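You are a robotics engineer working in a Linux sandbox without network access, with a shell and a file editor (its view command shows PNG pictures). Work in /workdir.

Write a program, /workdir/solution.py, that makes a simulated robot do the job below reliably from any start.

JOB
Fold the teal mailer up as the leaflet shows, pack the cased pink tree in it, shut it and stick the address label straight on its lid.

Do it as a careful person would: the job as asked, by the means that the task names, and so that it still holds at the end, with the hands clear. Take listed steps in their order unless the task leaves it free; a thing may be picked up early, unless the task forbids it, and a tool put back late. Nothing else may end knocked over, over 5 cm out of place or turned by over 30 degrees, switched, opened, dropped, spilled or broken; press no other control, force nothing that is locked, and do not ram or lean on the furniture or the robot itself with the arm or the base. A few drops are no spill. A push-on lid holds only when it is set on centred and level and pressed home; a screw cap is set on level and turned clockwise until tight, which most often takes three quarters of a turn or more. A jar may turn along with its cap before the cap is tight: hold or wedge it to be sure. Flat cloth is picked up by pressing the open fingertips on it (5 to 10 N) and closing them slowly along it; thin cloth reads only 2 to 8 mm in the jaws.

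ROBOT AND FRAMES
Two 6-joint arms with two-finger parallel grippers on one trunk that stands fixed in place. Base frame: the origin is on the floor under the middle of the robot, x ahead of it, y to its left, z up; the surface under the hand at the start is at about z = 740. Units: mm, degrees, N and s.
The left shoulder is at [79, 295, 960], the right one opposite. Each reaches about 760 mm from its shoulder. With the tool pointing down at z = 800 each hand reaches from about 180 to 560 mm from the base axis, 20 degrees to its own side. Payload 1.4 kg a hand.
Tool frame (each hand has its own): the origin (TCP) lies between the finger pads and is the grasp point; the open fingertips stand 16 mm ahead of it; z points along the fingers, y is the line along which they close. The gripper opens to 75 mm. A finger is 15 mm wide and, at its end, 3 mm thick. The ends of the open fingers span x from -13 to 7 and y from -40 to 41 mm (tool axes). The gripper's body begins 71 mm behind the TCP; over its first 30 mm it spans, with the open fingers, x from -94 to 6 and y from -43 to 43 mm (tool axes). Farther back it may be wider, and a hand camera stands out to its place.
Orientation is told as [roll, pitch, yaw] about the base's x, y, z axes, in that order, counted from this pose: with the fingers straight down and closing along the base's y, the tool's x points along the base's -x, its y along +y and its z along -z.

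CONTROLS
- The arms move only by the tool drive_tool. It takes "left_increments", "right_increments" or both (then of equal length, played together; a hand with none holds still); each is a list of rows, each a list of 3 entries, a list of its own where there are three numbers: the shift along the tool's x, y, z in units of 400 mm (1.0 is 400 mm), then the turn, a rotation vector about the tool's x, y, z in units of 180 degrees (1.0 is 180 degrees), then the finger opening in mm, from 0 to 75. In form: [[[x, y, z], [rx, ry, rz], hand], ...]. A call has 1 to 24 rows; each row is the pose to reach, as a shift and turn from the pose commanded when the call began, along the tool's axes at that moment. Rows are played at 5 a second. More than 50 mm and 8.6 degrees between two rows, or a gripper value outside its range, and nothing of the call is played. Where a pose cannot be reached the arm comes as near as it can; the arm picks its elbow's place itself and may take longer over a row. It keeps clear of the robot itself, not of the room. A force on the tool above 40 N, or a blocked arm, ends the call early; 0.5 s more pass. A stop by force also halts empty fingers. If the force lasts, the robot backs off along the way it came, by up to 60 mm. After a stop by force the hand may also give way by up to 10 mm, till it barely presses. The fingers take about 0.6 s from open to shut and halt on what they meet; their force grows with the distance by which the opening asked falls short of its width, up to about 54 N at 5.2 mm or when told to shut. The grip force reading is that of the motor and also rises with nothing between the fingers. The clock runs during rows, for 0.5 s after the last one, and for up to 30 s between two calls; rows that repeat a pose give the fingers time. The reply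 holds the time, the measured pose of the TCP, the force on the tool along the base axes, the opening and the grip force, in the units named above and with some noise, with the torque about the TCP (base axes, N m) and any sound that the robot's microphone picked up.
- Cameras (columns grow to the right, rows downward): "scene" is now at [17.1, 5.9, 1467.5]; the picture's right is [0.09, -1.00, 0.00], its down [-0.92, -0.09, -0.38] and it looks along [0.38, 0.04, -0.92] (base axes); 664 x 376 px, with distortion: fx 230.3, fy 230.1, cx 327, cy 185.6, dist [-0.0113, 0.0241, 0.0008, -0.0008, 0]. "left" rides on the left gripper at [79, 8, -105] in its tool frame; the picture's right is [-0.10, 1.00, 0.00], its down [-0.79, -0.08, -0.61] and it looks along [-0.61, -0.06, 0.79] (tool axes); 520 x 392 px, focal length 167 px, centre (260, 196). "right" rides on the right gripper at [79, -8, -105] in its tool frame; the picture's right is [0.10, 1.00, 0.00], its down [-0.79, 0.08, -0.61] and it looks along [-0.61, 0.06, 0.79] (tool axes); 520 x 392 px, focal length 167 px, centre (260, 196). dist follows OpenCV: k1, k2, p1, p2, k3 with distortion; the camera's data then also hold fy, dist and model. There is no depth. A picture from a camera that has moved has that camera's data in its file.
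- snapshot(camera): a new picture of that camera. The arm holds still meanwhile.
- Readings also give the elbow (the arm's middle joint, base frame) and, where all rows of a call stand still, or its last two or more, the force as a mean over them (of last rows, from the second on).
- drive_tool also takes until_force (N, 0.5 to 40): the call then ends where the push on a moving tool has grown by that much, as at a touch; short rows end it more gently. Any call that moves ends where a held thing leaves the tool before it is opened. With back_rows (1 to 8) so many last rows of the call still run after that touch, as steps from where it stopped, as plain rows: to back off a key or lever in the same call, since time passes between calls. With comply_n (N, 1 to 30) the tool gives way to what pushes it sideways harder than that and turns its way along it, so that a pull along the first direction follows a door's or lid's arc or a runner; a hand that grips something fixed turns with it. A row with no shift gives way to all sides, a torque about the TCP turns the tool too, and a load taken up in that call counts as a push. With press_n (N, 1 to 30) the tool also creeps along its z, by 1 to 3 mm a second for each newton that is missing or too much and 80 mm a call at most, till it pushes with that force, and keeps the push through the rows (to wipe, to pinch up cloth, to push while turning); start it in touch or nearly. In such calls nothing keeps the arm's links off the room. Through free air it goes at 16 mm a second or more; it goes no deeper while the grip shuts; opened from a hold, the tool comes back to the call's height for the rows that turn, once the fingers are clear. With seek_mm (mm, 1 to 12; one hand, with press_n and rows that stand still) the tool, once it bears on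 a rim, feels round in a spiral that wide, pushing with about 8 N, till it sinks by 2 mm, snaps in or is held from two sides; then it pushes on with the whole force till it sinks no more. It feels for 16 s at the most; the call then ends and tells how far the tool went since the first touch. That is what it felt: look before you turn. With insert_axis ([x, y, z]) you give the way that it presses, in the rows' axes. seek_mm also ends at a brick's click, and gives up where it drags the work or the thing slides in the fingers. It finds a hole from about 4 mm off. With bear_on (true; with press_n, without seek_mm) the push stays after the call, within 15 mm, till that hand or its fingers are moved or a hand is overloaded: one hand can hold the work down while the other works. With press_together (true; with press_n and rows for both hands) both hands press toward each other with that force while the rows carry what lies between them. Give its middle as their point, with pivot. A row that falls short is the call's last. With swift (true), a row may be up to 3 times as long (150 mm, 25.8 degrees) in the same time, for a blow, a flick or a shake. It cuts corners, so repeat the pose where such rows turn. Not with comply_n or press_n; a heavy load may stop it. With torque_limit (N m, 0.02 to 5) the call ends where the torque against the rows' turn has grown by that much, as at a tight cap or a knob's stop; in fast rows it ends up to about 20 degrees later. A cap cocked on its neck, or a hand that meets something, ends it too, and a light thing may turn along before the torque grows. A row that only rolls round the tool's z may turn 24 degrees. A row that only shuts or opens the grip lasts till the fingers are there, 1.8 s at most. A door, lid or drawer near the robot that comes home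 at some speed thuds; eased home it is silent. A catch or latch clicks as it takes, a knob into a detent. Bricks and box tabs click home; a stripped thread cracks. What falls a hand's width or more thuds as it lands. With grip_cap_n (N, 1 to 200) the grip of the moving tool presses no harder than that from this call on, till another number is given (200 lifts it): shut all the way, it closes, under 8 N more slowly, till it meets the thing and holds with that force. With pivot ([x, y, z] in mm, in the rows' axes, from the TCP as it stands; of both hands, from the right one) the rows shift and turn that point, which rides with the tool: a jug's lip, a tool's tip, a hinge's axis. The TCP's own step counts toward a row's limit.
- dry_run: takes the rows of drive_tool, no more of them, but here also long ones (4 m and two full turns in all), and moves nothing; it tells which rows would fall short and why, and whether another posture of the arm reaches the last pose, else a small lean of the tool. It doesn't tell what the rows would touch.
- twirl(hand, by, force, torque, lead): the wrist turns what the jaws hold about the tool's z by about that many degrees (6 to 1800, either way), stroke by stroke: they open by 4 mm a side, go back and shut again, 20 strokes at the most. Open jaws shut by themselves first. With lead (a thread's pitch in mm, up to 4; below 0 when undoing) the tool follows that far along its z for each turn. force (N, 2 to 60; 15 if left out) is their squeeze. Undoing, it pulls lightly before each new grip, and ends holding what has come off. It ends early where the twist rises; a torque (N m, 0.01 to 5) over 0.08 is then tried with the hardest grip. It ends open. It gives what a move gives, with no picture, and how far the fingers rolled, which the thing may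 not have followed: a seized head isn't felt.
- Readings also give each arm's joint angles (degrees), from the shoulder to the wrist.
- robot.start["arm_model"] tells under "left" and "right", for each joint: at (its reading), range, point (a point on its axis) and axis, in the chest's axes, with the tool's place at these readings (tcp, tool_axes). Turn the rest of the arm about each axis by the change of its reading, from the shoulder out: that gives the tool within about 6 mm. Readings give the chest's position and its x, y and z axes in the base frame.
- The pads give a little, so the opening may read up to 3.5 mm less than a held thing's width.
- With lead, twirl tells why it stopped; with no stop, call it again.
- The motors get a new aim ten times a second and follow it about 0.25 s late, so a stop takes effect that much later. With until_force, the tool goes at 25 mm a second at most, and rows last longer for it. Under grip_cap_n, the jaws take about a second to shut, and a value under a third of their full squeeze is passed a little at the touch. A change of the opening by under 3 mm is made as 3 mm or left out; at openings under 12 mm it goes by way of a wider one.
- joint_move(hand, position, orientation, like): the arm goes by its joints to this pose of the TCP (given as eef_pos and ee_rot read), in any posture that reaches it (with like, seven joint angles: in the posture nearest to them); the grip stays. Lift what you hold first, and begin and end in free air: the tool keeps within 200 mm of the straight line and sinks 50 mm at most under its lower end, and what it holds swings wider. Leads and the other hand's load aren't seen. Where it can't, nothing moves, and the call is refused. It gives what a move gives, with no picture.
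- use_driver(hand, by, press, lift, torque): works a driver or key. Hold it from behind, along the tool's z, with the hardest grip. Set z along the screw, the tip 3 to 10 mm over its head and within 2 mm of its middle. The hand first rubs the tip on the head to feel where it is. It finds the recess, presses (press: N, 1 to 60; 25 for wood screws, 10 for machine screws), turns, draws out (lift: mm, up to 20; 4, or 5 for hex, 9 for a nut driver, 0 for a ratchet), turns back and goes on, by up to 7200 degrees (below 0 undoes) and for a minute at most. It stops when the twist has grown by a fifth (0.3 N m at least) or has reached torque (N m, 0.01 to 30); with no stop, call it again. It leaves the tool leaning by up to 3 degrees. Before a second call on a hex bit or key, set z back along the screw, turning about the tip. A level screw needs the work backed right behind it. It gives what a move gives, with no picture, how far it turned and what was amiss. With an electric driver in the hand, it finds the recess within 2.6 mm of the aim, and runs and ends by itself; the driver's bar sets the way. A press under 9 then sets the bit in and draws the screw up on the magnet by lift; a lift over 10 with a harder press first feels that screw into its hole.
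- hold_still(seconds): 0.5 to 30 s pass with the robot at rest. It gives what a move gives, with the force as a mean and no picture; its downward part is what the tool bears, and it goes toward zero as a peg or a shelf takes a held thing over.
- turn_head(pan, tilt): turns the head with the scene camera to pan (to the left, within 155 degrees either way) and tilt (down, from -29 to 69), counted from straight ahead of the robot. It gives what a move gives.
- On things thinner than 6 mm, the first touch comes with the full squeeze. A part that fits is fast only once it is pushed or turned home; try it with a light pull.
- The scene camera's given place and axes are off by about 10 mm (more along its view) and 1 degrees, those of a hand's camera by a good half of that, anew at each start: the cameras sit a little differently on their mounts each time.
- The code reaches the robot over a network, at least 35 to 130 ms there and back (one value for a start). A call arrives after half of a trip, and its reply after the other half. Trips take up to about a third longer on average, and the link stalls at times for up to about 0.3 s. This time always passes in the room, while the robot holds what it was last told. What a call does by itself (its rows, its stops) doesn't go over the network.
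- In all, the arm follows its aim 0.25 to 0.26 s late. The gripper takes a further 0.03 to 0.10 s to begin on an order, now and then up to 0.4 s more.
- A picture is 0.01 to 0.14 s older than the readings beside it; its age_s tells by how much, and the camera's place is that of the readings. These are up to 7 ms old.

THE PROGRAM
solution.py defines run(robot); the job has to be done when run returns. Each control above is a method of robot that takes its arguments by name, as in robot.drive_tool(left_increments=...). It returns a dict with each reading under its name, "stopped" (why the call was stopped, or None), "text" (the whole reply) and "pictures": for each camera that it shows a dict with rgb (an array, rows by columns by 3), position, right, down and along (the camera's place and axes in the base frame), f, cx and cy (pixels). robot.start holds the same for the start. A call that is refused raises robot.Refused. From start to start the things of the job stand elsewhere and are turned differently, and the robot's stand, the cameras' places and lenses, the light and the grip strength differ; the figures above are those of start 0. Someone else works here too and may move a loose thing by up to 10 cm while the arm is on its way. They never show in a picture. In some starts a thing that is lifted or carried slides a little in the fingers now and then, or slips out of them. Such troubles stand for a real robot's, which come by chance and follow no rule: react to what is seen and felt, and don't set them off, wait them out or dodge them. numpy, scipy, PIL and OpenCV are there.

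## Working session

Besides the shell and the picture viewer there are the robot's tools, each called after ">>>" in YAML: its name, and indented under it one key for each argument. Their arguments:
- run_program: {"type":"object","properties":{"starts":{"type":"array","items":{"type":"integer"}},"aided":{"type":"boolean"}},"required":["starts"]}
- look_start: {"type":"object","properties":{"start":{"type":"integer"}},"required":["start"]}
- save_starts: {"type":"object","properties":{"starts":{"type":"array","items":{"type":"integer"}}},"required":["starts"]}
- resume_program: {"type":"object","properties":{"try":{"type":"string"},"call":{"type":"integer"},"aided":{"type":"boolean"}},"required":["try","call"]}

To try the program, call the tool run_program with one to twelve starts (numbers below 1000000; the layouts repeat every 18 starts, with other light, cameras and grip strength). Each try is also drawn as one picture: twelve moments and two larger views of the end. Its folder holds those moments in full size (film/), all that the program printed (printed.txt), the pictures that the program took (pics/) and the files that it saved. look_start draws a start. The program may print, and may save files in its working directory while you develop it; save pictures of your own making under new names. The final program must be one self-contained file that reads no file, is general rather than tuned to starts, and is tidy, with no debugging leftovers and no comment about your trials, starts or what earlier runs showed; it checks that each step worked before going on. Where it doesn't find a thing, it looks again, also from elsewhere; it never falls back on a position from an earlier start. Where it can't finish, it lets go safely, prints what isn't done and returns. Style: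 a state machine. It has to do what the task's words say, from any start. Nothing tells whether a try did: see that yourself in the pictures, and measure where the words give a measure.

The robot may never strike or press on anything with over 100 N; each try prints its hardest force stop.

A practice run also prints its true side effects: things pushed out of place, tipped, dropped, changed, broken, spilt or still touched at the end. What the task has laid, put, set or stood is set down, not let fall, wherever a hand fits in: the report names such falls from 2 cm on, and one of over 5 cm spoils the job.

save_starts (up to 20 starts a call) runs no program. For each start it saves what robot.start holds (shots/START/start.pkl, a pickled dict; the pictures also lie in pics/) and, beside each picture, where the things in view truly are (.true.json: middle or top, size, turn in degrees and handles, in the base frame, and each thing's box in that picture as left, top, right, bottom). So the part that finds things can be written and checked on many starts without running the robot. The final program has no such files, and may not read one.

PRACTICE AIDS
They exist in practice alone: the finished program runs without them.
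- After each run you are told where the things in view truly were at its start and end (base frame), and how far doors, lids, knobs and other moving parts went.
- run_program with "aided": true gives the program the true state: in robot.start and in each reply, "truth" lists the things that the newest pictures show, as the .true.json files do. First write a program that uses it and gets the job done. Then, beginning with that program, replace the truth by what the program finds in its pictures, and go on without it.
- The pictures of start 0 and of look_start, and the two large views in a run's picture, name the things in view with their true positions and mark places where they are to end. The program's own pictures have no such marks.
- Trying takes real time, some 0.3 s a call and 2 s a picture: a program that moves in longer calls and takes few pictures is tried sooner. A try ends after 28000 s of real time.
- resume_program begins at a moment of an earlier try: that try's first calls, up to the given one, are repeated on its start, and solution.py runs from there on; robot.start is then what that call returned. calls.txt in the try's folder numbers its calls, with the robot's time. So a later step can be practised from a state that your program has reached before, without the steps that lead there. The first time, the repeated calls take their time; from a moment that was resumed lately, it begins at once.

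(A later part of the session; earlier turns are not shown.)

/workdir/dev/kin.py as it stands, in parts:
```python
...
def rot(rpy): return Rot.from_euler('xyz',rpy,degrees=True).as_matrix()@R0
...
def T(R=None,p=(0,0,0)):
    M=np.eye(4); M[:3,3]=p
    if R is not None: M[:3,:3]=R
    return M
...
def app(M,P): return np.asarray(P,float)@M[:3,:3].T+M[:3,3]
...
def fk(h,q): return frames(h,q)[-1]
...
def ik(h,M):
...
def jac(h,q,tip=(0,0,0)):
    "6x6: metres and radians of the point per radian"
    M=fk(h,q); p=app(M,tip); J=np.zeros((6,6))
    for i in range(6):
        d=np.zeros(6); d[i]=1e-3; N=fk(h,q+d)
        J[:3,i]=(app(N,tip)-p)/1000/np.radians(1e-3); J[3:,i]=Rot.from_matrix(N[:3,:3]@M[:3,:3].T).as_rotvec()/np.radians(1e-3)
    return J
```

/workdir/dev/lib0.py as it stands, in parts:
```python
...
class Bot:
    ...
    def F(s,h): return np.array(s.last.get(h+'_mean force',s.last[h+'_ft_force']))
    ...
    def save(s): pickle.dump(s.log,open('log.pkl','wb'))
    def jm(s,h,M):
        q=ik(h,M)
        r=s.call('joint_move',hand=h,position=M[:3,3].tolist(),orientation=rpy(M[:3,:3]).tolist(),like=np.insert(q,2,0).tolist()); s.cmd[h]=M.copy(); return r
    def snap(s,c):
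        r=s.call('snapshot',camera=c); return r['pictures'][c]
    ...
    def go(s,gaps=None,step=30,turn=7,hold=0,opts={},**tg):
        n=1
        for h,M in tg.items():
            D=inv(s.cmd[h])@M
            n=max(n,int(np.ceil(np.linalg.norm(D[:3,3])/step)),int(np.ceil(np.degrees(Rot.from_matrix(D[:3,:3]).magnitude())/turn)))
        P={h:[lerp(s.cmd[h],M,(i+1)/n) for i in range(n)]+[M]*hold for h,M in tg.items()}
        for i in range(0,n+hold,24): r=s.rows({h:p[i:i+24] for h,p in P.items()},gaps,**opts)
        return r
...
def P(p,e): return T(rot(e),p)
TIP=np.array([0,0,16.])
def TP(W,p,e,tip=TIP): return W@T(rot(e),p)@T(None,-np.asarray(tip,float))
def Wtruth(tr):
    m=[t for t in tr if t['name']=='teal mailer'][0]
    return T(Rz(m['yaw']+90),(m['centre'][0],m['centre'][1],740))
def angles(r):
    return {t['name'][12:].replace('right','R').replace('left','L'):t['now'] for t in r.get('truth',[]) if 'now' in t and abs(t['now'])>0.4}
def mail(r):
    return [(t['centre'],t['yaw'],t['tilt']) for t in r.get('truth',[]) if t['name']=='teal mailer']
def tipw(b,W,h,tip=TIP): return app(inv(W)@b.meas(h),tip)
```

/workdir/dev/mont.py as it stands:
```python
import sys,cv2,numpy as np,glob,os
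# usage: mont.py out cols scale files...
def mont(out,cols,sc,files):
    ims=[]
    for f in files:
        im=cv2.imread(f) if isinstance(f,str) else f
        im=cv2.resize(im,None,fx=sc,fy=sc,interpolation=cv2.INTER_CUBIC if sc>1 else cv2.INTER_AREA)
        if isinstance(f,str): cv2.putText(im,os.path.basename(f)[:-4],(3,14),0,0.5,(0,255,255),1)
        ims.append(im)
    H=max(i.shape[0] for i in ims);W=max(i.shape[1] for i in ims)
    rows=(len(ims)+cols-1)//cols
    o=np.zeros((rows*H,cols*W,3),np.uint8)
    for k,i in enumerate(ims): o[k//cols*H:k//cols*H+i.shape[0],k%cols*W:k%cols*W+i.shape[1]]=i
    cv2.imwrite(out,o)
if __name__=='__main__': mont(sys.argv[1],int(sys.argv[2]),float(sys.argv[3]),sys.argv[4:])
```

```bash
cd /workdir/dev; python3 - <<'EOF'
from lib0 import *
L=pickle.load(open('../runs/008_start8/log.pkl','rb'))
np.set_printoptions(precision=2)
for h in ['right']:
  D=[];Q=[]
  for i in range(4,len(L)-1):
    r=L[i][2]; c=L[i+1][3][h]
    if h+'_mean force' not in r: continue
    M=T(rot(r[h+'_ee_rot']),r[h+'_eef_pos']); q=ik(h,M); dq=ik(h,c)-q
    tau=-jac(h,q).T@np.r_[r[h+'_mean force'],r[h+'_wrist_torque']]
    D.append(dq);Q.append(tau); print(dq,tau)
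  D=np.radians(D);Q=np.array(Q); print((D*Q).sum(0)/(D*D).sum(0))
EOF
cat ../runs/008_start8/calls.txt | head -12; ls ../runs/008_start8/pics/*.png; cd ../runs/008_start8/pics; python3 /workdir/dev/mont.py /workdir/w/a.png 2 1.5 $(ls *.png | tail -3 | head -2)
```

```text
[-0.13  0.45  0.08 -0.37  0.05 -0.14] [ 0.17  0.9   0.38 -0.03  0.08 -0.  ]
[ 0.91  0.57  0.17 -1.36 -0.61  0.56] [ 1.06  0.94 -0.24 -0.49 -0.28  0.13]
[ 1.36  0.9  -0.03 -1.67 -1.44  0.88] [ 1.9   1.73  0.43 -0.27 -0.59  0.23]
[ 0.08  0.73  0.13 -1.17 -1.09  0.48] [ 0.67  0.75 -0.49 -0.61 -0.23  0.1 ]
[ 0.19  0.86  0.02 -0.91 -0.99  0.28] [ 0.15  0.03 -0.7  -0.56  0.04 -0.03]
[ 0.68  0.86 -0.1  -0.92 -1.11  0.59] [ 0.8   0.86 -0.8  -0.83 -0.13  0.1 ]
[ 0.68  0.18 -0.2  -0.25 -1.09  0.58] [ 0.78 -0.28 -0.54 -0.27 -0.39  0.12]
[ 0.53 -0.44 -0.13 -0.36 -1.22  0.62] [ 0.56 -0.66 -0.65 -0.22 -0.4   0.15]
[ 0.26 -0.29 -0.05 -0.03 -0.75  0.53] [ 0.25 -0.49  0.07  0.24 -0.31  0.06]
[ 0.   -0.25 -0.24  0.17 -0.75  0.06] [ 0.14 -0.56 -0.1   0.16 -0.23  0.07]
[-0.02 -0.4  -0.21  0.34 -0.24 -0.01] [ 0.13 -0.46 -0.33 -0.04 -0.15  0.03]
[ 0.08 -0.51 -0.17  0.26  0.18  0.15] [ 0.16 -0.39 -0.22 -0.01 -0.09  0.01]
[ 0.05 -0.37 -0.1   0.2   0.24  0.11] [-0.01 -0.56 -0.82 -0.38 -0.05  0.06]
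[-0.13  0.25  0.11 -0.19 -0.28 -0.1 ] [-0.17  0.29  0.35  0.12  0.11 -0.04]
[-0.13 -0.33  0.23  0.09 -0.33 -0.12] [-0.04  0.15  0.65  0.43 -0.01 -0.02]
[71.66 63.57 99.93 22.24 15.37 12.  ]
1 1.8 s drive_tool
2 3.2 s joint_move
3 4.4 s joint_move
4 4.5 s snapshot
5 5.6 s drive_tool
6 6.8 s drive_tool
7 8.0 s drive_tool
8 9.1 s drive_tool
9 10.3 s drive_tool
10 11.6 s drive_tool
11 12.8 s drive_tool
12 13.9 s drive_tool
../runs/008_start8/pics/000_left.png
../runs/008_start8/pics/000_right.png
../runs/008_start8/pics/000_scene.png
../runs/008_start8/pics/004_right.png
../runs/008_start8/pics/019_left.png
../runs/008_start8/pics/020_right.png
../runs/008_start8/pics/027_right.png
```

View /workdir/w/a.png

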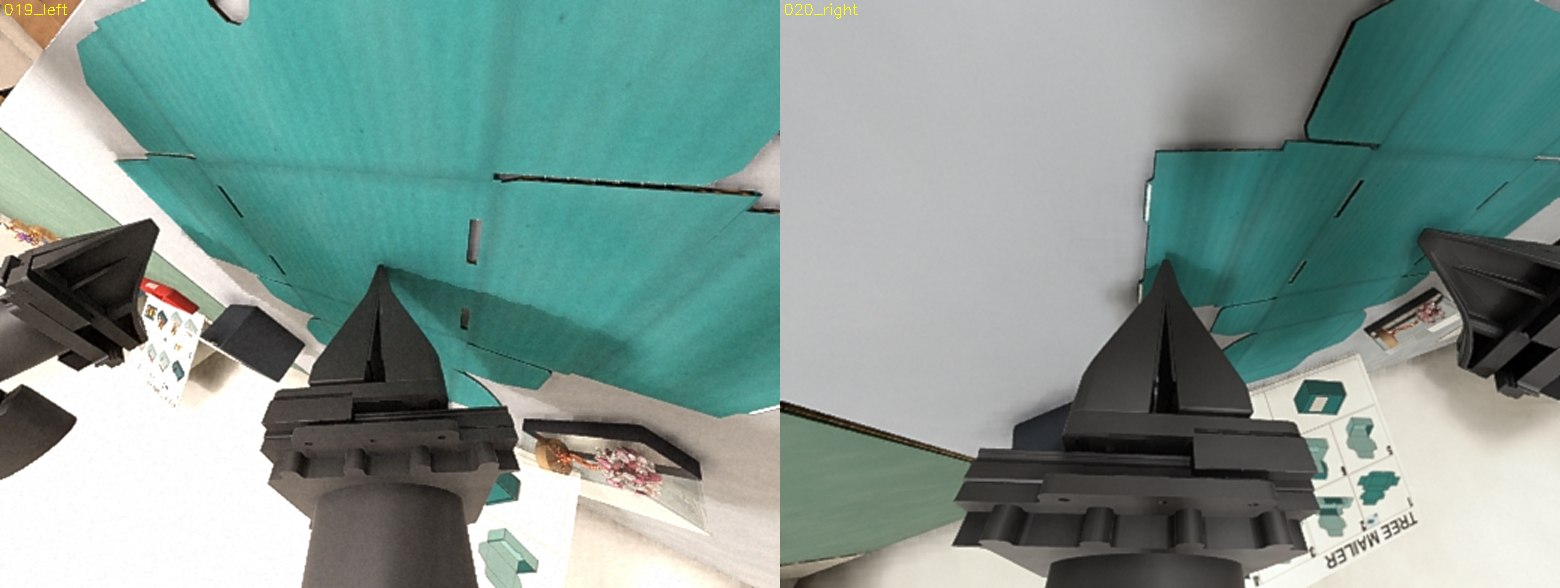

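```bash
cd /workdir; cat >> dev/lib0.py <<'EOF'
KP=np.array([75,70,80,22,17,12.])
def push(h,M,f,tip=TIP):
    "command that makes the tool at M exert f (base axes, N) at tip"
    q=ik(h,M); return fk(h,q+np.degrees(jac(h,q,tip)[:3].T@np.asarray(f,float)/KP))
EOF
cat > /workdir/solution.py <<'EOF'
import sys; sys.path.insert(0,'/workdir/dev')
from lib0 import *
def run(robot):
    b=Bot(robot); W=Wtruth(robot.start['truth']); Wr=W[:3,:3]
    def st(tag,h='right',tip=TIP):
        r=b.log[-1][2]; print(b.n,tag,'tip',tipw(b,W,h,tip),'F',Wr.T@b.F(h),angles(r),mail(r))
    b.go(left=b.cmd['left'],right=b.cmd['right'],gaps=dict(left=0,right=0),hold=3)
    eL=[-25,-15,0]
    b.jm('left',TP(W,[0,30,60],eL)); b.jm('right',TP(W,[0,-230,60],[20,0,0]))
    b.snap('right')
    b.go(left=TP(W,[0,30,5],eL),hold=1)
    b.go(left=push('left',TP(W,[0,30,2],eL),[0,0,-15]),hold=2); st('L','left')
    for name,eR,gap,tip in [('closed5',[5,0,0],0,[0,3,16]),('pad25',[25,0,0],75,[0,-37.5,16]),('pad55',[55,0,0],75,[0,-38,16])]:
        print(name)
        b.go(right=TP(W,[0,-218,20],eR,tip),gaps=dict(right=gap),hold=2)
        def mv(y,z,f,tag=''):
            b.go(right=push('right',TP(W,[0,y,z],eR,tip),Wr@f,tip),hold=2,step=8); st(str((y,z,f)),tip=tip)
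        mv(-214,0,[0,0,-2]); mv(-208,0,[0,3,-1.5]); mv(-208,0,[0,6,-1]); mv(-208,0,[0,7,1]); mv(-208,2,[0,7,2]); mv(-208,6,[0,7,2]); mv(-207,12,[0,5,2])
        b.snap('left')
        b.go(right=TP(W,[0,-230,20],eR,tip),hold=2); st('off',tip=tip)
    b.save()
EOF
cat > dev/show.sh <<'EOF'
#!/bin/bash
R=$(ls -d /workdir/runs/* | tail -1); cd $R/pics; python3 /workdir/dev/mont.py /workdir/w/a.png ${2:-3} ${3:-1} $(ls *.png | tail -$1)
EOF
chmod +x dev/show.sh
```

```text
(no output)
```

>>> run_program:
  starts: [8]
  aided: true

```text
start 8: the program ran to its end; ended at 44 s after 36 calls; force stops 0; side effects: post box is still touched; picture: runs/009_start8/film.png
truly, at the start (base frame, mm): teal mailer middle [401.0, 14.0, 741.0], turned -96.0 degrees; cased pink tree middle [578.0, 191.0, 760.0], turned 142.0 degrees; teal mailer inside top [405.0, 14.0, 743.0], turned -96.0 degrees; address label middle [566.0, -280.0, 815.0], turned -73.0 degrees; orange carnelian tree middle [371.0, 485.0, 772.0], turned -90.0 degrees; yellow citrine tree middle [406.0, 425.0, 772.0], turned -90.0 degrees; purple amethyst tree middle [451.0, 485.0, 772.0], turned -90.0 degrees; blue sodalite tree middle [486.0, 425.0, 772.0], turned -90.0 degrees; stepped side middle [483.0, 551.0, 850.0], turned -90.0 degrees; stepped side middle [483.0, 599.0, 850.0], turned -90.0 degrees; slotted block middle [484.0, 575.0, 750.0], turned -90.0 degrees; green aventurine tree middle [536.0, 485.0, 772.0], turned -90.0 degrees; new roller middle [531.0, -750.0, 766.0], turned -90.0 degrees; roller cradle middle [531.0, -745.0, 752.0], turned -90.0 degrees; red garnet tree middle [571.0, 425.0, 772.0], turned -90.0 degrees; teal mailer left inner wall middle [421.0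, 195.0, 741.0], turned to 0.0 degrees (shut 90.0, open 0.0)
truly, at the end (base frame, mm): teal mailer middle [401.0, 14.0, 741.0], turned -96.0 degrees; cased pink tree middle [578.0, 191.0, 760.0], turned 142.0 degrees; teal mailer inside top [405.0, 14.0, 743.0], turned -96.0 degrees; address label middle [566.0, -280.0, 815.0], turned -73.0 degrees; teal mailer right inner wall middle [381.0, -166.0, 742.0], turned to 0.0 degrees (shut 90.0, open 0.0); teal mailer left outer wall middle [414.0, 131.0, 741.0], turned to 0.0 degrees (shut 90.0, open 0.0); teal mailer right wall top middle [385.0, -135.0, 742.0], turned to -0.1 degrees (shut 90.0, open 0.0); teal mailer front wall middle [314.0, 24.0, 742.0], turned to 0.0 degrees (shut 90.0, open 0.0); teal mailer back wall middle [489.0, 5.0, 741.0], turned to -0.0 degrees (shut 90.0, open 0.0); teal mailer left front ear middle [327.0, 134.0, 742.0], turned to 0.0 degrees (shut 90.0, open 0.0); teal mailer left wall top middle [417.0, 163.0, 742.0], turned to -0.0 degrees (shut 90.0, open 0.0); teal mailer right outer wall middle [388.0, -103.0, 742.0], turned to 0.0 degrees (shut 90.0, open 0.0); teal mailer left back ear middle [499.0, 115.0, 742.0], turned to 0.0 degrees (shut 90.0, open 0.0); teal mailer left inner wall middle [421.0, 195.0, 741.0], turned to -0.0 degrees (shut 90.0, open 0.0); teal mailer right front ear middle [303.0, -87.0, 742.0], turned to 0.0 degrees (shut 90.0, open 0.0); teal mailer right back ear middle [475.0, -106.0, 742.0], turned to 0.0 degrees (shut 90.0, open 0.0)
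truly, parts that move: teal mailer left inner wall turns from 90 (shut) to 0 (open) degrees: 0 at the start, 0 to 0 on the way, -0 at the end; teal mailer left outer wall turns from 90 (shut) to 0 (open) degrees: -0 at the start, -0 to -0 on the way, 0 at the end; teal mailer front wall turns from 90 (shut) to 0 (open) degrees: 0 at the start, 0 to 0 on the way, 0 at the end; teal mailer back wall turns from 90 (shut) to 0 (open) degrees: -0 at the start, -0 to -0 on the way, -0 at the end; teal mailer left front ear turns from 90 (shut) to 0 (open) degrees: -0 at the start, -0 to -0 on the way, 0 at the end; teal mailer left wall top turns from 90 (shut) to 0 (open) degrees: 0 at the start, 0 to 0 on the way, -0 at the end; teal mailer left back ear turns from 90 (shut) to 0 (open) degrees: 0 at the start, 0 to 0 on the way, 0 at the end; teal mailer right outer wall turns from 90 (shut) to 0 (open) degrees: -0 at the start, -0 to 5 on the way, 0 at the end
 [0, 5, 2]) tip [   1.6 -190.7   18. ] F [-0.2 -0.9 -0.9] {'R inner wall': 1.2, 'R wall top': 1.1} [([401.0, 14.0, 741.0], -96.0, 0)]
16 off tip [  -0.2 -229.3   19.8] F [ 2.6  0.9 -1.6] {'R inner wall': 1.2, 'R wall top': 1.1} [([401.0, 14.0, 741.0], -96.0, 0)]
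pad25
18 (-214, 0, [0, 0, -2]) tip [  -0.8 -216.    -0.1] F [-1.4 -1.2  2.9] {'R inner wall': 1.2, 'R wall top': 1.1} [([401.0, 14.0, 741.0], -96.0, 0)]
19 (-208, 0, [0, 3, -1.5]) tip [  -1.  -205.1    0.7] F [-1.5 -3.   1.6] {'R inner wall': 1.2, 'R wall top': 1.1} [([401.0, 14.0, 741.0], -96.0, 0)]
20 (-208, 0, [0, 6, -1]) tip [  -1.1 -204.4    0.5] F [-0.8 -4.9  0.8] {'R inner wall': 1.1, 'R wall top': 1.1} [([401.0, 14.0, 741.0], -96.0, 0)]
21 (-208, 0, [0, 7, 1]) tip [  -0.9 -204.     1.8] F [-1.2 -4.9 -0.9] {'R inner wall': 1.1, 'R wall top': 1.1} [([401.0, 14.0, 741.0], -96.0, 0)]
22 (-208, 2, [0, 7, 2]) tip [  -0.8 -204.1    3.6] F [-0.4 -4.4 -1.7] {'R inner wall': 1.1, 'R wall top': 1.1, 'R outer wall': 1.4} [([401.0, 14.0, 741.0], -96.0, 0)]
23 (-208, 6, [0, 7, 2]) tip [  -0.5 -203.8    8.7] F [-0.3 -4.5 -2.1] {'R inner wall': 1.4, 'R wall top': 1.7, 'R outer wall': 3.3} [([401.0, 14.0, 741.0], -96.0, 0)]
24 (-207, 12, [0, 5, 2]) tip [  -0.5 -203.9   14.4] F [ 1.3 -1.9 -1.9] {'R inner wall': 2.4, 'R wall top': 2.8, 'R outer wall': 5.0} [([401.0, 14.0, 741.0], -96.0, 0)]
26 off tip [   1.3 -230.    18.6] F [ 3.2  0.6 -1.2] {'R inner wall': 1.1, 'R wall top': 0.9} [([401.0, 14.0, 741.0], -96.0, 0)]
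pad55
28 (-214, 0, [0, 0, -2]) tip [  -0.3 -216.8    0.5] F [-1.4 -0.9  4.5] {'R inner wall': 1.1, 'R wall top': 0.9} [([401.0, 14.0, 741.0], -96.0, 0)]
29 (-208, 0, [0, 3, -1.5]) tip [  -0.5 -207.     0.6] F [ 2.  -4.   1.7] {'R inner wall': 0.9, 'R wall top': 0.8} [([401.0, 14.0, 741.0], -96.0, 0)]
30 (-208, 0, [0, 6, -1]) tip [  -0.6 -206.5    1.3] F [ 0.8 -6.   1.1] {'R inner wall': 0.9, 'R wall top': 0.8} [([401.0, 14.0, 741.0], -96.0, 0)]
31 (-208, 0, [0, 7, 1]) tip [  -0.6 -206.1    1.6] F [ 1.6 -6.9 -1.2] {'R inner wall': 0.9, 'R wall top': 0.8} [([401.0, 14.0, 741.0], -96.0, 0)]
32 (-208, 2, [0, 7, 2]) tip [  -3.2 -192.6   11. ] F [ 0.7 -1.2 -1.9] {} [([401.0, 14.0, 741.0], -96.0, 0)]
33 (-208, 6, [0, 7, 2]) tip [  -1.9 -191.2   15.3] F [ 0.9 -0.2 -1.4] {} [([401.0, 14.0, 741.0], -96.0, 0)]
34 (-207, 12, [0, 5, 2]) tip [  -3.1 -192.8   19.9] F [-0.3  0.4 -1.1] {} [([401.0, 14.0, 741.0], -96.0, 0)]
36 off tip [  -3.7 -228.3   17.9] F [-1.4  0.9 -0.4] {} [([401.0, 14.0, 741.0], -96.0, 0)]
```

```bash
cd /workdir; head -9 runs/009_start8/printed.txt | cut -c1-150; cat > /workdir/solution.py <<'EOF'
import sys; sys.path.insert(0,'/workdir/dev')
from lib0 import *
def run(robot):
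    b=Bot(robot); W=Wtruth(robot.start['truth']); Wr=W[:3,:3]
    def st(tag,h='right',tip=TIP):
        r=b.log[-1][2]; print(b.n,tag,tipw(b,W,h,tip),'F',Wr.T@b.F(h),list(angles(r).items()))
    b.go(left=b.cmd['left'],right=b.cmd['right'],gaps=dict(left=0,right=75),hold=3)
    eL=[-35,-15,0]; tip=[0,-37.5,16]
    b.jm('left',TP(W,[0,40,60],eL)); b.jm('right',TP(W,[0,-218,40],[30,0,0],tip))
    b.snap('right')
    b.go(left=TP(W,[0,40,5],eL),hold=1)
    b.go(left=push('left',TP(W,[0,40,2],eL),[0,0,-15]),hold=2)
    def mv(y,z,f,ro=30,gap=75,tip=tip):
        b.go(right=push('right',TP(W,[0,y,z],[ro,0,0],tip),Wr@f,tip),hold=2,step=8,turn=4,gaps=dict(right=gap)); st(str((y,z,f)),tip=tip)
    mv(-214,0,[0,0,-2]); mv(-206,0,[0,3,-1.5]); mv(-205,0,[0,6,-1]); mv(-205,6,[0,6,1]); mv(-204,15,[0,6,1],40); mv(-201,25,[0,4,1],55);mv(-190,25,[0,1,1],65)
    b.snap('left');b.snap('scene')
    mv(-170,25,[0,0,1],65); mv(-150,25,[0,0,1],65); 
    b.snap('left');b.snap('scene')
    mv(-190,15,[0,0,0],65); mv(-230,15,[0,0,0],65)
    b.snap('left')
    b.save()
EOF
```

```text
6 L tip [-4.3 30.3 -0.2] F [-0.8  2.  17. ] {} [([401.0, 14.0, 741.0], -96.0, 0)]
closed5
8 (-214, 0, [0, 0, -2]) tip [  -1.4 -215.5   -0.5] F [-1.1 -1.   3.1] {} [([401.0, 14.0, 741.0], -96.0, 0)]
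9 (-208, 0, [0, 3, -1.5]) tip [  -2.2 -205.    -0.1] F [-0.5 -2.1 -0.1] {} [([401.0, 14.0, 741.0], -96.0, 0)]
10 (-208, 0, [0, 6, -1]) tip [  -2.1 -204.2    0.1] F [ 0.1 -4.5 -0.2] {} [([401.0, 14.0, 741.0], -96.0, 0)]
11 (-208, 0, [0, 7, 1]) tip [  -2.  -203.9    1.4] F [-0.3 -4.  -0.7] {} [([401.0, 14.0, 741.0], -96.0, 0)]
12 (-208, 2, [0, 7, 2]) tip [  -2.  -203.6    4.6] F [ 1.7 -4.1 -1.7] {'R inner wall': 1.0, 'R wall top': 1.1, 'R outer wall': 1.0} [([401.0, 14.0, 74
13 (-208, 6, [0, 7, 2]) tip [  -2.  -203.1    9.2] F [ 0.7 -4.7 -1.2] {'R inner wall': 1.6, 'R wall top': 1.9, 'R outer wall': 2.6} [([401.0, 14.0, 74
14 (-207, 12, [0, 5, 2]) tip [   1.6 -190.7   18. ] F [-0.2 -0.9 -0.9] {'R inner wall': 1.2, 'R wall top': 1.1} [([401.0, 14.0, 741.0], -96.0, 0)]
```

>>> run_program:
  starts: [8]
  aided: true

```text
start 8: the program ran to its end; ended at 26 s after 22 calls; force stops 0; side effects: post box is still touched; picture: runs/010_start8/film.png
truly, at the start (base frame, mm): teal mailer middle [401.0, 14.0, 741.0], turned -96.0 degrees; cased pink tree middle [578.0, 191.0, 760.0], turned 142.0 degrees; teal mailer inside top [405.0, 14.0, 743.0], turned -96.0 degrees; address label middle [566.0, -280.0, 815.0], turned -73.0 degrees; orange carnelian tree middle [371.0, 485.0, 772.0], turned -90.0 degrees; yellow citrine tree middle [406.0, 425.0, 772.0], turned -90.0 degrees; purple amethyst tree middle [451.0, 485.0, 772.0], turned -90.0 degrees; blue sodalite tree middle [486.0, 425.0, 772.0], turned -90.0 degrees; stepped side middle [483.0, 551.0, 850.0], turned -90.0 degrees; stepped side middle [483.0, 599.0, 850.0], turned -90.0 degrees; slotted block middle [484.0, 575.0, 750.0], turned -90.0 degrees; green aventurine tree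 middle [536.0, 485.0, 772.0], turned -90.0 degrees; new roller middle [531.0, -750.0, 766.0], turned -90.0 degrees; roller cradle middle [531.0, -745.0, 752.0], turned -90.0 degrees; red garnet tree middle [571.0, 425.0, 772.0], turned -90.0 degrees; teal mailer left inner wall middle [421.0, 195.0, 741.0], turned to 0.0 degrees (shut 90.0, open 0.0)
truly, at the end (base frame, mm): teal mailer middle [401.0, 14.0, 741.0], turned -96.0 degrees; cased pink tree middle [578.0, 191.0, 760.0], turned 142.0 degrees; teal mailer inside top [405.0, 14.0, 743.0], turned -96.0 degrees; address label middle [566.0, -280.0, 815.0], turned -73.0 degrees; teal mailer left outer wall middle [414.0, 131.0, 741.0], turned to 0.0 degrees (shut 90.0, open 0.0); teal mailer right inner wall middle [381.0, -166.0, 741.0], turned to 0.0 degrees (shut 90.0, open 0.0); teal mailer right wall top middle [385.0, -135.0, 741.0], turned to -0.0 degrees (shut 90.0, open 0.0); teal mailer front wall middle [314.0, 24.0, 742.0], turned to 0.0 degrees (shut 90.0, open 0.0); teal mailer left wall top middle [417.0, 163.0, 742.0], turned to -0.0 degrees (shut 90.0, open 0.0); teal mailer left front ear middle [327.0, 134.0, 742.0], turned to 0.0 degrees (shut 90.0, open 0.0); teal mailer back wall middle [489.0, 5.0, 741.0], turned to -0.0 degrees (shut 90.0, open 0.0); teal mailer left back ear middle [499.0, 115.0, 742.0], turned to 0.0 degrees (shut 90.0, open 0.0); teal mailer right outer wall middle [388.0, -103.0, 741.0], turned to 0.0 degrees (shut 90.0, open 0.0); teal mailer left inner wall middle [421.0, 195.0, 742.0], turned to -0.0 degrees (shut 90.0, open 0.0); teal mailer right back ear middle [475.0, -106.0, 742.0], turned to 0.0 degrees (shut 90.0, open 0.0); teal mailer right front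 ear middle [303.0, -87.0, 742.0], turned to 0.0 degrees (shut 90.0, open 0.0)
truly, parts that move: teal mailer left inner wall turns from 90 (shut) to 0 (open) degrees: 0 at the start, 0 to 0 on the way, -0 at the end; teal mailer left outer wall turns from 90 (shut) to 0 (open) degrees: -0 at the start, -0 to -0 on the way, 0 at the end; teal mailer front wall turns from 90 (shut) to 0 (open) degrees: 0 at the start, 0 to 0 on the way, 0 at the end; teal mailer left wall top turns from 90 (shut) to 0 (open) degrees: 0 at the start, 0 to 0 on the way, -0 at the end; teal mailer back wall turns from 90 (shut) to 0 (open) degrees: -0 at the start, -0 to -0 on the way, -0 at the end; teal mailer left front ear turns from 90 (shut) to 0 (open) degrees: -0 at the start, -0 to -0 on the way, 0 at the end; teal mailer left back ear turns from 90 (shut) to 0 (open) degrees: 0 at the start, 0 to 0 on the way, 0 at the end; teal mailer right outer wall turns from 90 (shut) to 0 (open) degrees: -0 at the start, -0 to -0 on the way, 0 at the end
7 (-214, 0, [0, 0, -2]) [  -0.9 -216.3    0.2] F [-0.2 -1.   4.7] []
8 (-206, 0, [0, 3, -1.5]) [  -1.4 -205.5    0.7] F [ 1.7 -3.3  1. ] []
9 (-205, 0, [0, 6, -1]) [  -1.9 -204.8    0.9] F [ 1.4 -5.5  0. ] []
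10 (-205, 6, [0, 6, 1]) [   0.4 -189.8   11. ] F [ 1.6 -0.3 -1.6] []
11 (-204, 15, [0, 6, 1]) [  -0.4 -185.8   24.1] F [ 1.5  0.5 -0.2] []
12 (-201, 25, [0, 4, 1]) [  -0.6 -190.8   33.7] F [-1.3  0.9  1.9] []
13 (-190, 25, [0, 1, 1]) [   0.2 -187.3   29.3] F [-0.6  0.6  0.7] []
16 (-170, 25, [0, 0, 1]) [   0.7 -169.3   27.4] F [ 0.9 -0.6 -0.7] []
17 (-150, 25, [0, 0, 1]) [   0.5 -150.1   27.6] F [ 2.2 -0.7 -1.5] []
20 (-190, 15, [0, 0, 0]) [  -0.6 -189.5   16. ] F [-1.6  0.9  0.9] []
21 (-230, 15, [0, 0, 0]) [  -0.3 -228.3   17. ] F [-2.4  1.7  1.4] []
```

```bash
cd /workdir; dev/show.sh 5 3 1; cat $(ls -d runs/* | tail -1)/printed.txt | head -3
```

```text
7 (-214, 0, [0, 0, -2]) [  -0.9 -216.3    0.2] F [-0.2 -1.   4.7] []
8 (-206, 0, [0, 3, -1.5]) [  -1.4 -205.5    0.7] F [ 1.7 -3.3  1. ] []
9 (-205, 0, [0, 6, -1]) [  -1.9 -204.8    0.9] F [ 1.4 -5.5  0. ] []
```

View /workdir/w/a.png

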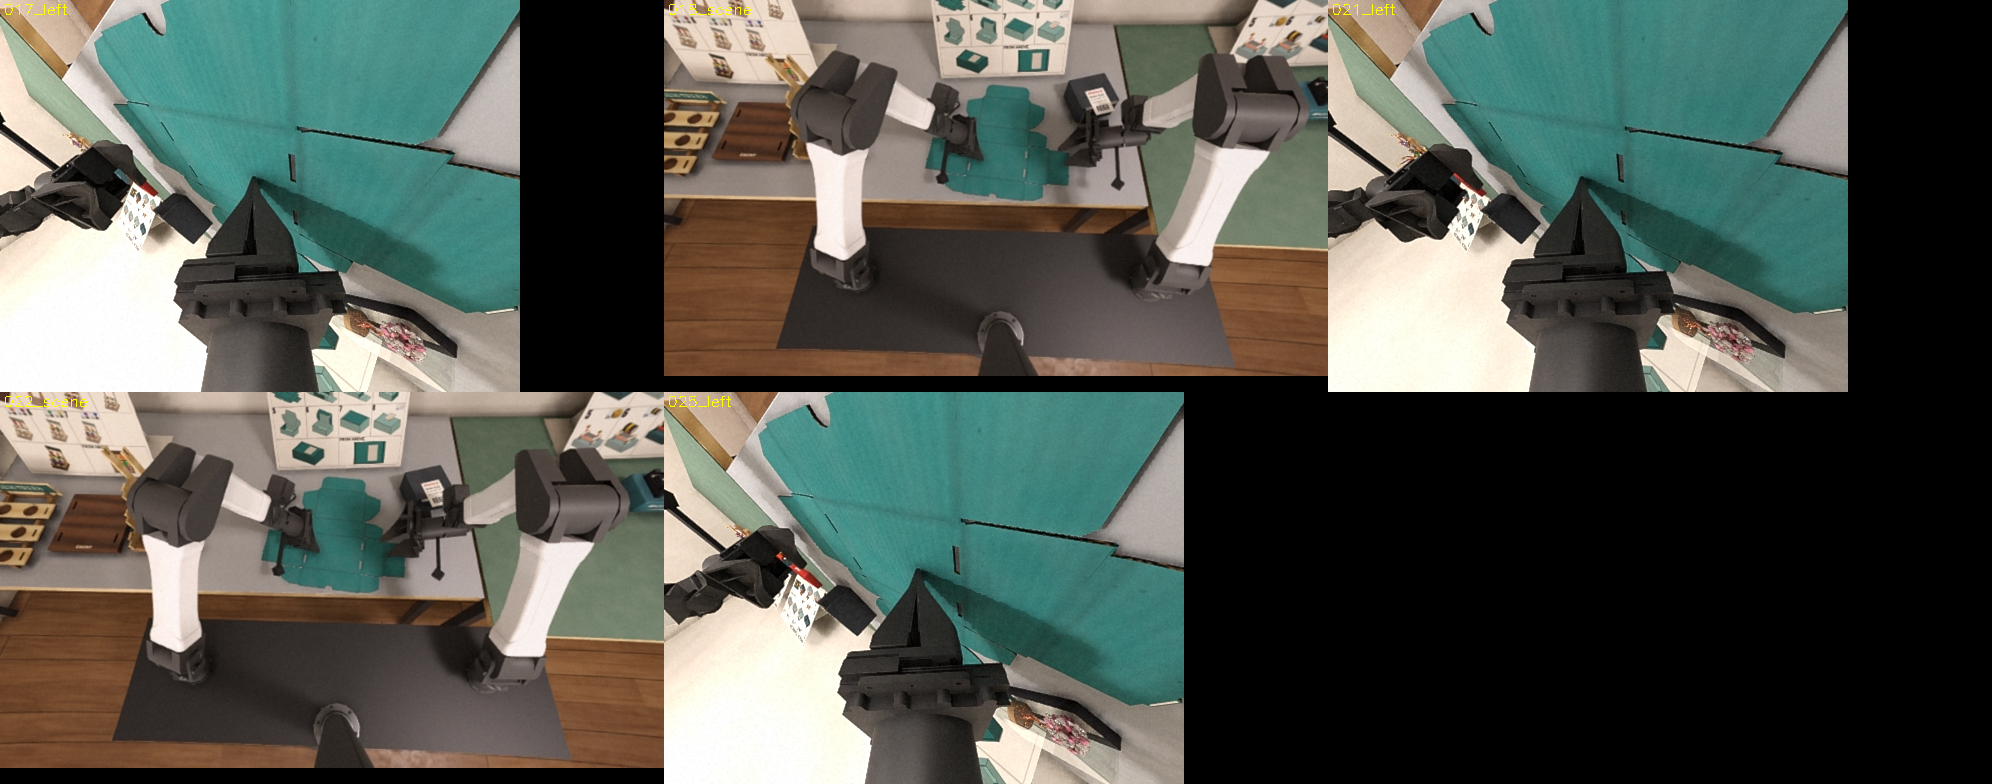

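```bash
cd /workdir; cat > /workdir/solution.py <<'EOF'
import sys; sys.path.insert(0,'/workdir/dev')
from lib0 import *
def run(robot):
    b=Bot(robot); W=Wtruth(robot.start['truth']); Wr=W[:3,:3]
    def st(tag,h='right',tip=TIP):
        r=b.log[-1][2]; print(b.n,tag,tipw(b,W,h,tip),'F',Wr.T@b.F(h),list(angles(r).items()))
    b.go(left=b.cmd['left'],right=b.cmd['right'],gaps=dict(left=0,right=75),hold=3)
    eL=[-35,-15,0]; tip=[0,-37.5,16]
    b.jm('left',TP(W,[0,40,60],eL)); b.jm('right',TP(W,[0,-218,40],[12,0,0],tip))
    b.snap('right')
    b.go(left=TP(W,[0,40,5],eL),hold=1)
    b.go(left=push('left',TP(W,[0,40,2],eL),[0,0,-18]),hold=2)
    def mv(y,z,f,ro=12,gap=75,tip=tip):
        b.go(right=push('right',TP(W,[0,y,z],[ro,0,0],tip),Wr@f,tip),hold=2,step=5,turn=4,gaps=dict(right=gap)); st(str(np.array([y,z])),tip=tip)
    def arc(th,r,N,Ft,ro):
        c,s=np.cos(np.radians(th)),np.sin(np.radians(th))
        mv(-88-r*c,r*s,[0,N*c+Ft*s,-N*s+Ft*c],ro)
    mv(-212,0,[0,0,-2]); mv(-206,0,[0,3,-1.5]); mv(-205,0,[0,7,-1])
    arc(3,117,7,1,12);arc(8,117,7,1,12);arc(15,116,6,1,15);arc(25,115,5,1,25);arc(35,113,2,1,35);arc(35,100,0,1,55)
    b.snap('left');b.snap('scene')
    arc(45,85,0,1,60);arc(55,60,0,1,60)
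    b.snap('left');b.snap('scene')
    arc(35,60,0,0,60);arc(15,80,0,0,60);arc(8,140,0,0,60)
    b.snap('left')
    b.save()
EOF
```

```text
(no output)
```

>>> run_program:
  starts: [8]
  aided: true

```text
start 8: the program ran to its end; ended at 36 s after 25 calls; force stops 0; side effects: post box is still touched; picture: runs/011_start8/film.png
truly, at the start (base frame, mm): teal mailer middle [401.0, 14.0, 741.0], turned -96.0 degrees; cased pink tree middle [578.0, 191.0, 760.0], turned 142.0 degrees; teal mailer inside top [405.0, 14.0, 743.0], turned -96.0 degrees; address label middle [566.0, -280.0, 815.0], turned -73.0 degrees; orange carnelian tree middle [371.0, 485.0, 772.0], turned -90.0 degrees; yellow citrine tree middle [406.0, 425.0, 772.0], turned -90.0 degrees; purple amethyst tree middle [451.0, 485.0, 772.0], turned -90.0 degrees; blue sodalite tree middle [486.0, 425.0, 772.0], turned -90.0 degrees; stepped side middle [483.0, 551.0, 850.0], turned -90.0 degrees; stepped side middle [483.0, 599.0, 850.0], turned -90.0 degrees; slotted block middle [484.0, 575.0, 750.0], turned -90.0 degrees; green aventurine tree middle [536.0, 485.0, 772.0], turned -90.0 degrees; new roller middle [531.0, -750.0, 766.0], turned -90.0 degrees; roller cradle middle [531.0, -745.0, 752.0], turned -90.0 degrees; red garnet tree middle [571.0, 425.0, 772.0], turned -90.0 degrees; teal mailer left inner wall middle [421.0, 195.0, 741.0], turned to 0.0 degrees (shut 90.0, open 0.0)
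truly, at the end (base frame, mm): teal mailer middle [401.0, 14.0, 741.0], turned -96.0 degrees; cased pink tree middle [578.0, 191.0, 760.0], turned 142.0 degrees; teal mailer inside top [405.0, 14.0, 743.0], turned -96.0 degrees; address label middle [566.0, -280.0, 815.0], turned -73.0 degrees; teal mailer left outer wall middle [414.0, 131.0, 742.0], turned to 0.0 degrees (shut 90.0, open 0.0); teal mailer right inner wall middle [381.0, -166.0, 742.0], turned to -0.1 degrees (shut 90.0, open 0.0); teal mailer right wall top middle [385.0, -135.0, 742.0], turned to -0.2 degrees (shut 90.0, open 0.0); teal mailer front wall middle [314.0, 24.0, 742.0], turned to 0.0 degrees (shut 90.0, open 0.0); teal mailer left wall top middle [417.0, 163.0, 742.0], turned to -0.0 degrees (shut 90.0, open 0.0); teal mailer left front ear middle [327.0, 134.0, 742.0], turned to 0.0 degrees (shut 90.0, open 0.0); teal mailer back wall middle [489.0, 5.0, 741.0], turned to 0.0 degrees (shut 90.0, open 0.0); teal mailer left back ear middle [499.0, 115.0, 742.0], turned to 0.0 degrees (shut 90.0, open 0.0); teal mailer right outer wall middle [388.0, -103.0, 742.0], turned to 0.2 degrees (shut 90.0, open 0.0); teal mailer left inner wall middle [421.0, 195.0, 742.0], turned to -0.0 degrees (shut 90.0, open 0.0); teal mailer right back ear middle [475.0, -106.0, 742.0], turned to 0.0 degrees (shut 90.0, open 0.0); teal mailer right front ear middle [303.0, -87.0, 742.0], turned to 0.0 degrees (shut 90.0, open 0.0)
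truly, parts that move: teal mailer left inner wall turns from 90 (shut) to 0 (open) degrees: 0 at the start, 0 to 0 on the way, -0 at the end; teal mailer left outer wall turns from 90 (shut) to 0 (open) degrees: -0 at the start, -0 to -0 on the way, 0 at the end; teal mailer front wall turns from 90 (shut) to 0 (open) degrees: 0 at the start, 0 to 0 on the way, 0 at the end; teal mailer left wall top turns from 90 (shut) to 0 (open) degrees: 0 at the start, 0 to 0 on the way, -0 at the end; teal mailer left front ear turns from 90 (shut) to 0 (open) degrees: -0 at the start, -0 to -0 on the way, 0 at the end; teal mailer back wall turns from 90 (shut) to 0 (open) degrees: -0 at the start, -0 to -0 on the way, 0 at the end; teal mailer left back ear turns from 90 (shut) to 0 (open) degrees: 0 at the start, 0 to 0 on the way, 0 at the end; teal mailer right outer wall turns from 90 (shut) to 0 (open) degrees: -0 at the start, -0 to 7.2 on the way, 0.2 at the end
7 [-212    0] [  -0.3 -213.3   -0.5] F [-2.1 -1.   2.8] []
8 [-206    0] [  -1.1 -205.    -0.1] F [ 2.  -1.8  0.8] []
9 [-205    0] [  -1.  -203.9    0.4] F [ 2.1 -4.9 -0.3] []
10 [-204.8    6.1] [  -0.6 -203.6    7.6] F [ 1.8 -4.3 -2.3] [('R inner wall', 1.0), ('R wall top', 1.2), ('R outer wall', 2.4)]
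11 [-203.9   16.3] [  -1.  -203.    15.9] F [ 1.1 -4.3 -1.2] [('R inner wall', 3.0), ('R wall top', 3.4), ('R outer wall', 4.2)]
12 [-200.   30.] [  -0.6 -200.2   29.2] F [ 2.1 -3.  -0.4] [('R inner wall', 6.6), ('R wall top', 7.2), ('R outer wall', 7.2)]
13 [-192.2   48.6] [  -1.9 -176.6   50.1] F [ 0.6  0.7 -0.7] []
14 [-180.6   64.8] [  -0.7 -173.8   66.3] F [ 0.8  0.7 -0.9] []
15 [-169.9   57.4] [   1.1 -168.    61.9] F [0.  0.1 1. ] []
18 [-148.1   60.1] [   1.6 -146.7   64.4] F [ 0.4 -0.7  1.5] []
19 [-122.4   49.1] [   1.8 -120.1   54.6] F [-1.3 -0.6  1.4] []
22 [-137.1   34.4] [   1.2 -135.7   35.6] F [-1.3  0.3  0.5] []
23 [-165.3   20.7] [  -0.3 -164.5   20.7] F [-1.2  0.8  1. ] []
24 [-226.6   19.5] [   0.1 -226.7   18.8] F [-1.3  1.   0.9] []
```

```bash
cd /workdir; cat > /workdir/solution.py <<'EOF'
import sys; sys.path.insert(0,'/workdir/dev')
from lib0 import *
def run(robot):
    b=Bot(robot); W=Wtruth(robot.start['truth']); Wr=W[:3,:3]
    def st(tag,h='right',tip=TIP):
        r=b.log[-1][2]; print(b.n,tag,tipw(b,W,h,tip),'F',Wr.T@b.F(h),list(angles(r).items()),mail(r)[0][0])
    b.go(left=b.cmd['left'],right=b.cmd['right'],gaps=dict(left=0,right=30),hold=3)
    eL=[-35,-15,0]; tip=[0,15,16]
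    b.jm('left',TP(W,[0,60,60],eL)); b.jm('right',TP(W,[-130,-55,40],[-10,0,90],tip))
    b.snap('right')
    b.go(left=TP(W,[0,60,5],eL),hold=1)
    b.go(left=push('left',TP(W,[0,60,2],eL),[0,0,-20]),hold=2)
    def mv(x,z,f,ro=10,gap=30,tip=tip):
        b.go(right=push('right',TP(W,[x,-55,z],[-ro,0,90],tip),Wr@f,tip),hold=2,step=5,turn=4,gaps=dict(right=gap)); st(str(np.array([x,z])),tip=tip)
    def arc(th,r,N,Ft,ro=10):
        c,s=np.cos(np.radians(th)),np.sin(np.radians(th))
        mv(-59-r*c,r*s,[N*c+Ft*s,0,-N*s+Ft*c],ro)
    mv(-126,0,[0,0,-2]); mv(-117,0,[3,0,-1.5]); mv(-116,0,[8,0,-1])
    for th in (5,15,30,45,60,75): arc(th,57,8,1.5)
    b.snap('left');b.snap('scene')
    arc(75,70,0,0)
    b.snap('left')
    b.save()
EOF
cd dev; python3 -c "
from lib0 import *
print(app(P([0,0,0],[-10,0,90]),np.eye(3)*10))"
```

```text
[[ -0.  -10.    0. ]
 [ -9.8   0.   -1.7]
 [  1.7  -0.   -9.8]]
```

>>> run_program:
  starts: [8]
  aided: true

```text
start 8: the program ran to its end; ended at 25 s after 19 calls; force stops 0; side effects: post box is still touched; picture: runs/012_start8/film.png
truly, at the start (base frame, mm): teal mailer middle [401.0, 14.0, 741.0], turned -96.0 degrees; cased pink tree middle [578.0, 191.0, 760.0], turned 142.0 degrees; teal mailer inside top [405.0, 14.0, 743.0], turned -96.0 degrees; address label middle [566.0, -280.0, 815.0], turned -73.0 degrees; orange carnelian tree middle [371.0, 485.0, 772.0], turned -90.0 degrees; yellow citrine tree middle [406.0, 425.0, 772.0], turned -90.0 degrees; purple amethyst tree middle [451.0, 485.0, 772.0], turned -90.0 degrees; blue sodalite tree middle [486.0, 425.0, 772.0], turned -90.0 degrees; stepped side middle [483.0, 551.0, 850.0], turned -90.0 degrees; stepped side middle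 [483.0, 599.0, 850.0], turned -90.0 degrees; slotted block middle [484.0, 575.0, 750.0], turned -90.0 degrees; green aventurine tree middle [536.0, 485.0, 772.0], turned -90.0 degrees; new roller middle [531.0, -750.0, 766.0], turned -90.0 degrees; roller cradle middle [531.0, -745.0, 752.0], turned -90.0 degrees; red garnet tree middle [571.0, 425.0, 772.0], turned -90.0 degrees; teal mailer left inner wall middle [421.0, 195.0, 741.0], turned to 0.0 degrees (shut 90.0, open 0.0)
truly, at the end (base frame, mm): teal mailer middle [401.0, 14.0, 741.0], turned -96.0 degrees; cased pink tree middle [578.0, 191.0, 760.0], turned 142.0 degrees; teal mailer inside top [405.0, 14.0, 743.0], turned -96.0 degrees; address label middle [566.0, -280.0, 815.0], turned -73.0 degrees; teal mailer left outer wall middle [414.0, 131.0, 742.0], turned to 0.0 degrees (shut 90.0, open 0.0); teal mailer left wall top middle [417.0, 163.0, 742.0], turned to -0.0 degrees (shut 90.0, open 0.0); teal mailer left front ear middle [327.0, 134.0, 742.0], turned to 0.0 degrees (shut 90.0, open 0.0); teal mailer right front ear middle [303.0, -87.0, 742.0], turned to -0.0 degrees (shut 90.0, open 0.0); teal mailer left back ear middle [499.0, 115.0, 742.0], turned to 0.0 degrees (shut 90.0, open 0.0); teal mailer front wall middle [314.0, 24.0, 741.0], turned to 0.0 degrees (shut 90.0, open 0.0); teal mailer left inner wall middle [421.0, 195.0, 742.0], turned to -0.0 degrees (shut 90.0, open 0.0); teal mailer right outer wall middle [388.0, -103.0, 741.0], turned to -0.0 degrees (shut 90.0, open 0.0); teal mailer back wall middle [489.0, 4.0, 742.0], turned to 0.0 degrees (shut 90.0, open 0.0); teal mailer right wall top middle [385.0, -135.0, 741.0], turned to -0.0 degrees (shut 90.0, open 0.0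); teal mailer right inner wall middle [381.0, -167.0, 741.0], turned to 0.0 degrees (shut 90.0, open 0.0); teal mailer right back ear middle [475.0, -106.0, 742.0], turned to 0.0 degrees (shut 90.0, open 0.0)
truly, parts that move: teal mailer left inner wall turns from 90 (shut) to 0 (open) degrees: 0 at the start, 0 to 0 on the way, -0 at the end; teal mailer left outer wall turns from 90 (shut) to 0 (open) degrees: -0 at the start, -0 to -0 on the way, 0 at the end; teal mailer left wall top turns from 90 (shut) to 0 (open) degrees: 0 at the start, 0 to 0 on the way, -0 at the end; teal mailer left front ear turns from 90 (shut) to 0 (open) degrees: -0 at the start, -0 to -0 on the way, 0 at the end; teal mailer left back ear turns from 90 (shut) to 0 (open) degrees: 0 at the start, 0 to 0 on the way, 0 at the end; teal mailer front wall turns from 90 (shut) to 0 (open) degrees: 0 at the start, 0 to 0 on the way, 0 at the end; teal mailer back wall turns from 90 (shut) to 0 (open) degrees: -0 at the start, -0 to -0 on the way, 0 at the end; teal mailer left lid wing turns from 90 (shut) to 0 (open) degrees: 0 at the start, 0 to 0 on the way, 0 at the end
7 [-126    0] [-128.2  -55.5   -0.7] F [-0.2  0.9  2. ] [] [401.0, 14.0, 741.0]
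8 [-117    0] [-124.3  -56.8   -0.1] F [-6.2 -1.9  2.1] [] [401.0, 14.0, 741.0]
9 [-116    0] [-123.   -57.1    0. ] F [-9.1 -1.8 -0.5] [] [401.0, 14.0, 741.0]
10 [-115.8    5. ] [-122.7  -57.3    1.2] F [-6.2  3.  -4.8] [] [401.0, 14.0, 741.0]
11 [-114.1   14.8] [-87.7 -55.1  14.8] F [ 0.7  0.8 -1.6] [] [401.0, 14.0, 741.0]
12 [-108.4   28.5] [-82.9 -54.1  29.4] F [-0.8 -0.7 -0.7] [] [401.0, 14.0, 741.0]
13 [-99.3  40.3] [-78.4 -58.1  35.6] F [-0.7 -1.7 -0.9] [] [401.0, 14.0, 741.0]
14 [-87.5  49.4] [-72.8 -58.3  42.9] F [-0.7 -1.   0. ] [] [401.0, 14.0, 741.0]
15 [-73.8  55.1] [-68.1 -61.5  43. ] F [-1.2 -1.3  0. ] [] [401.0, 14.0, 741.0]
18 [-77.1  67.6] [-76.4 -56.2  65.8] F [ 1.3  1.7 -1.2] [] [401.0, 14.0, 741.0]
```

```bash
cd /workdir; dev/show.sh 3 3 1
```

```text
(no output)
```

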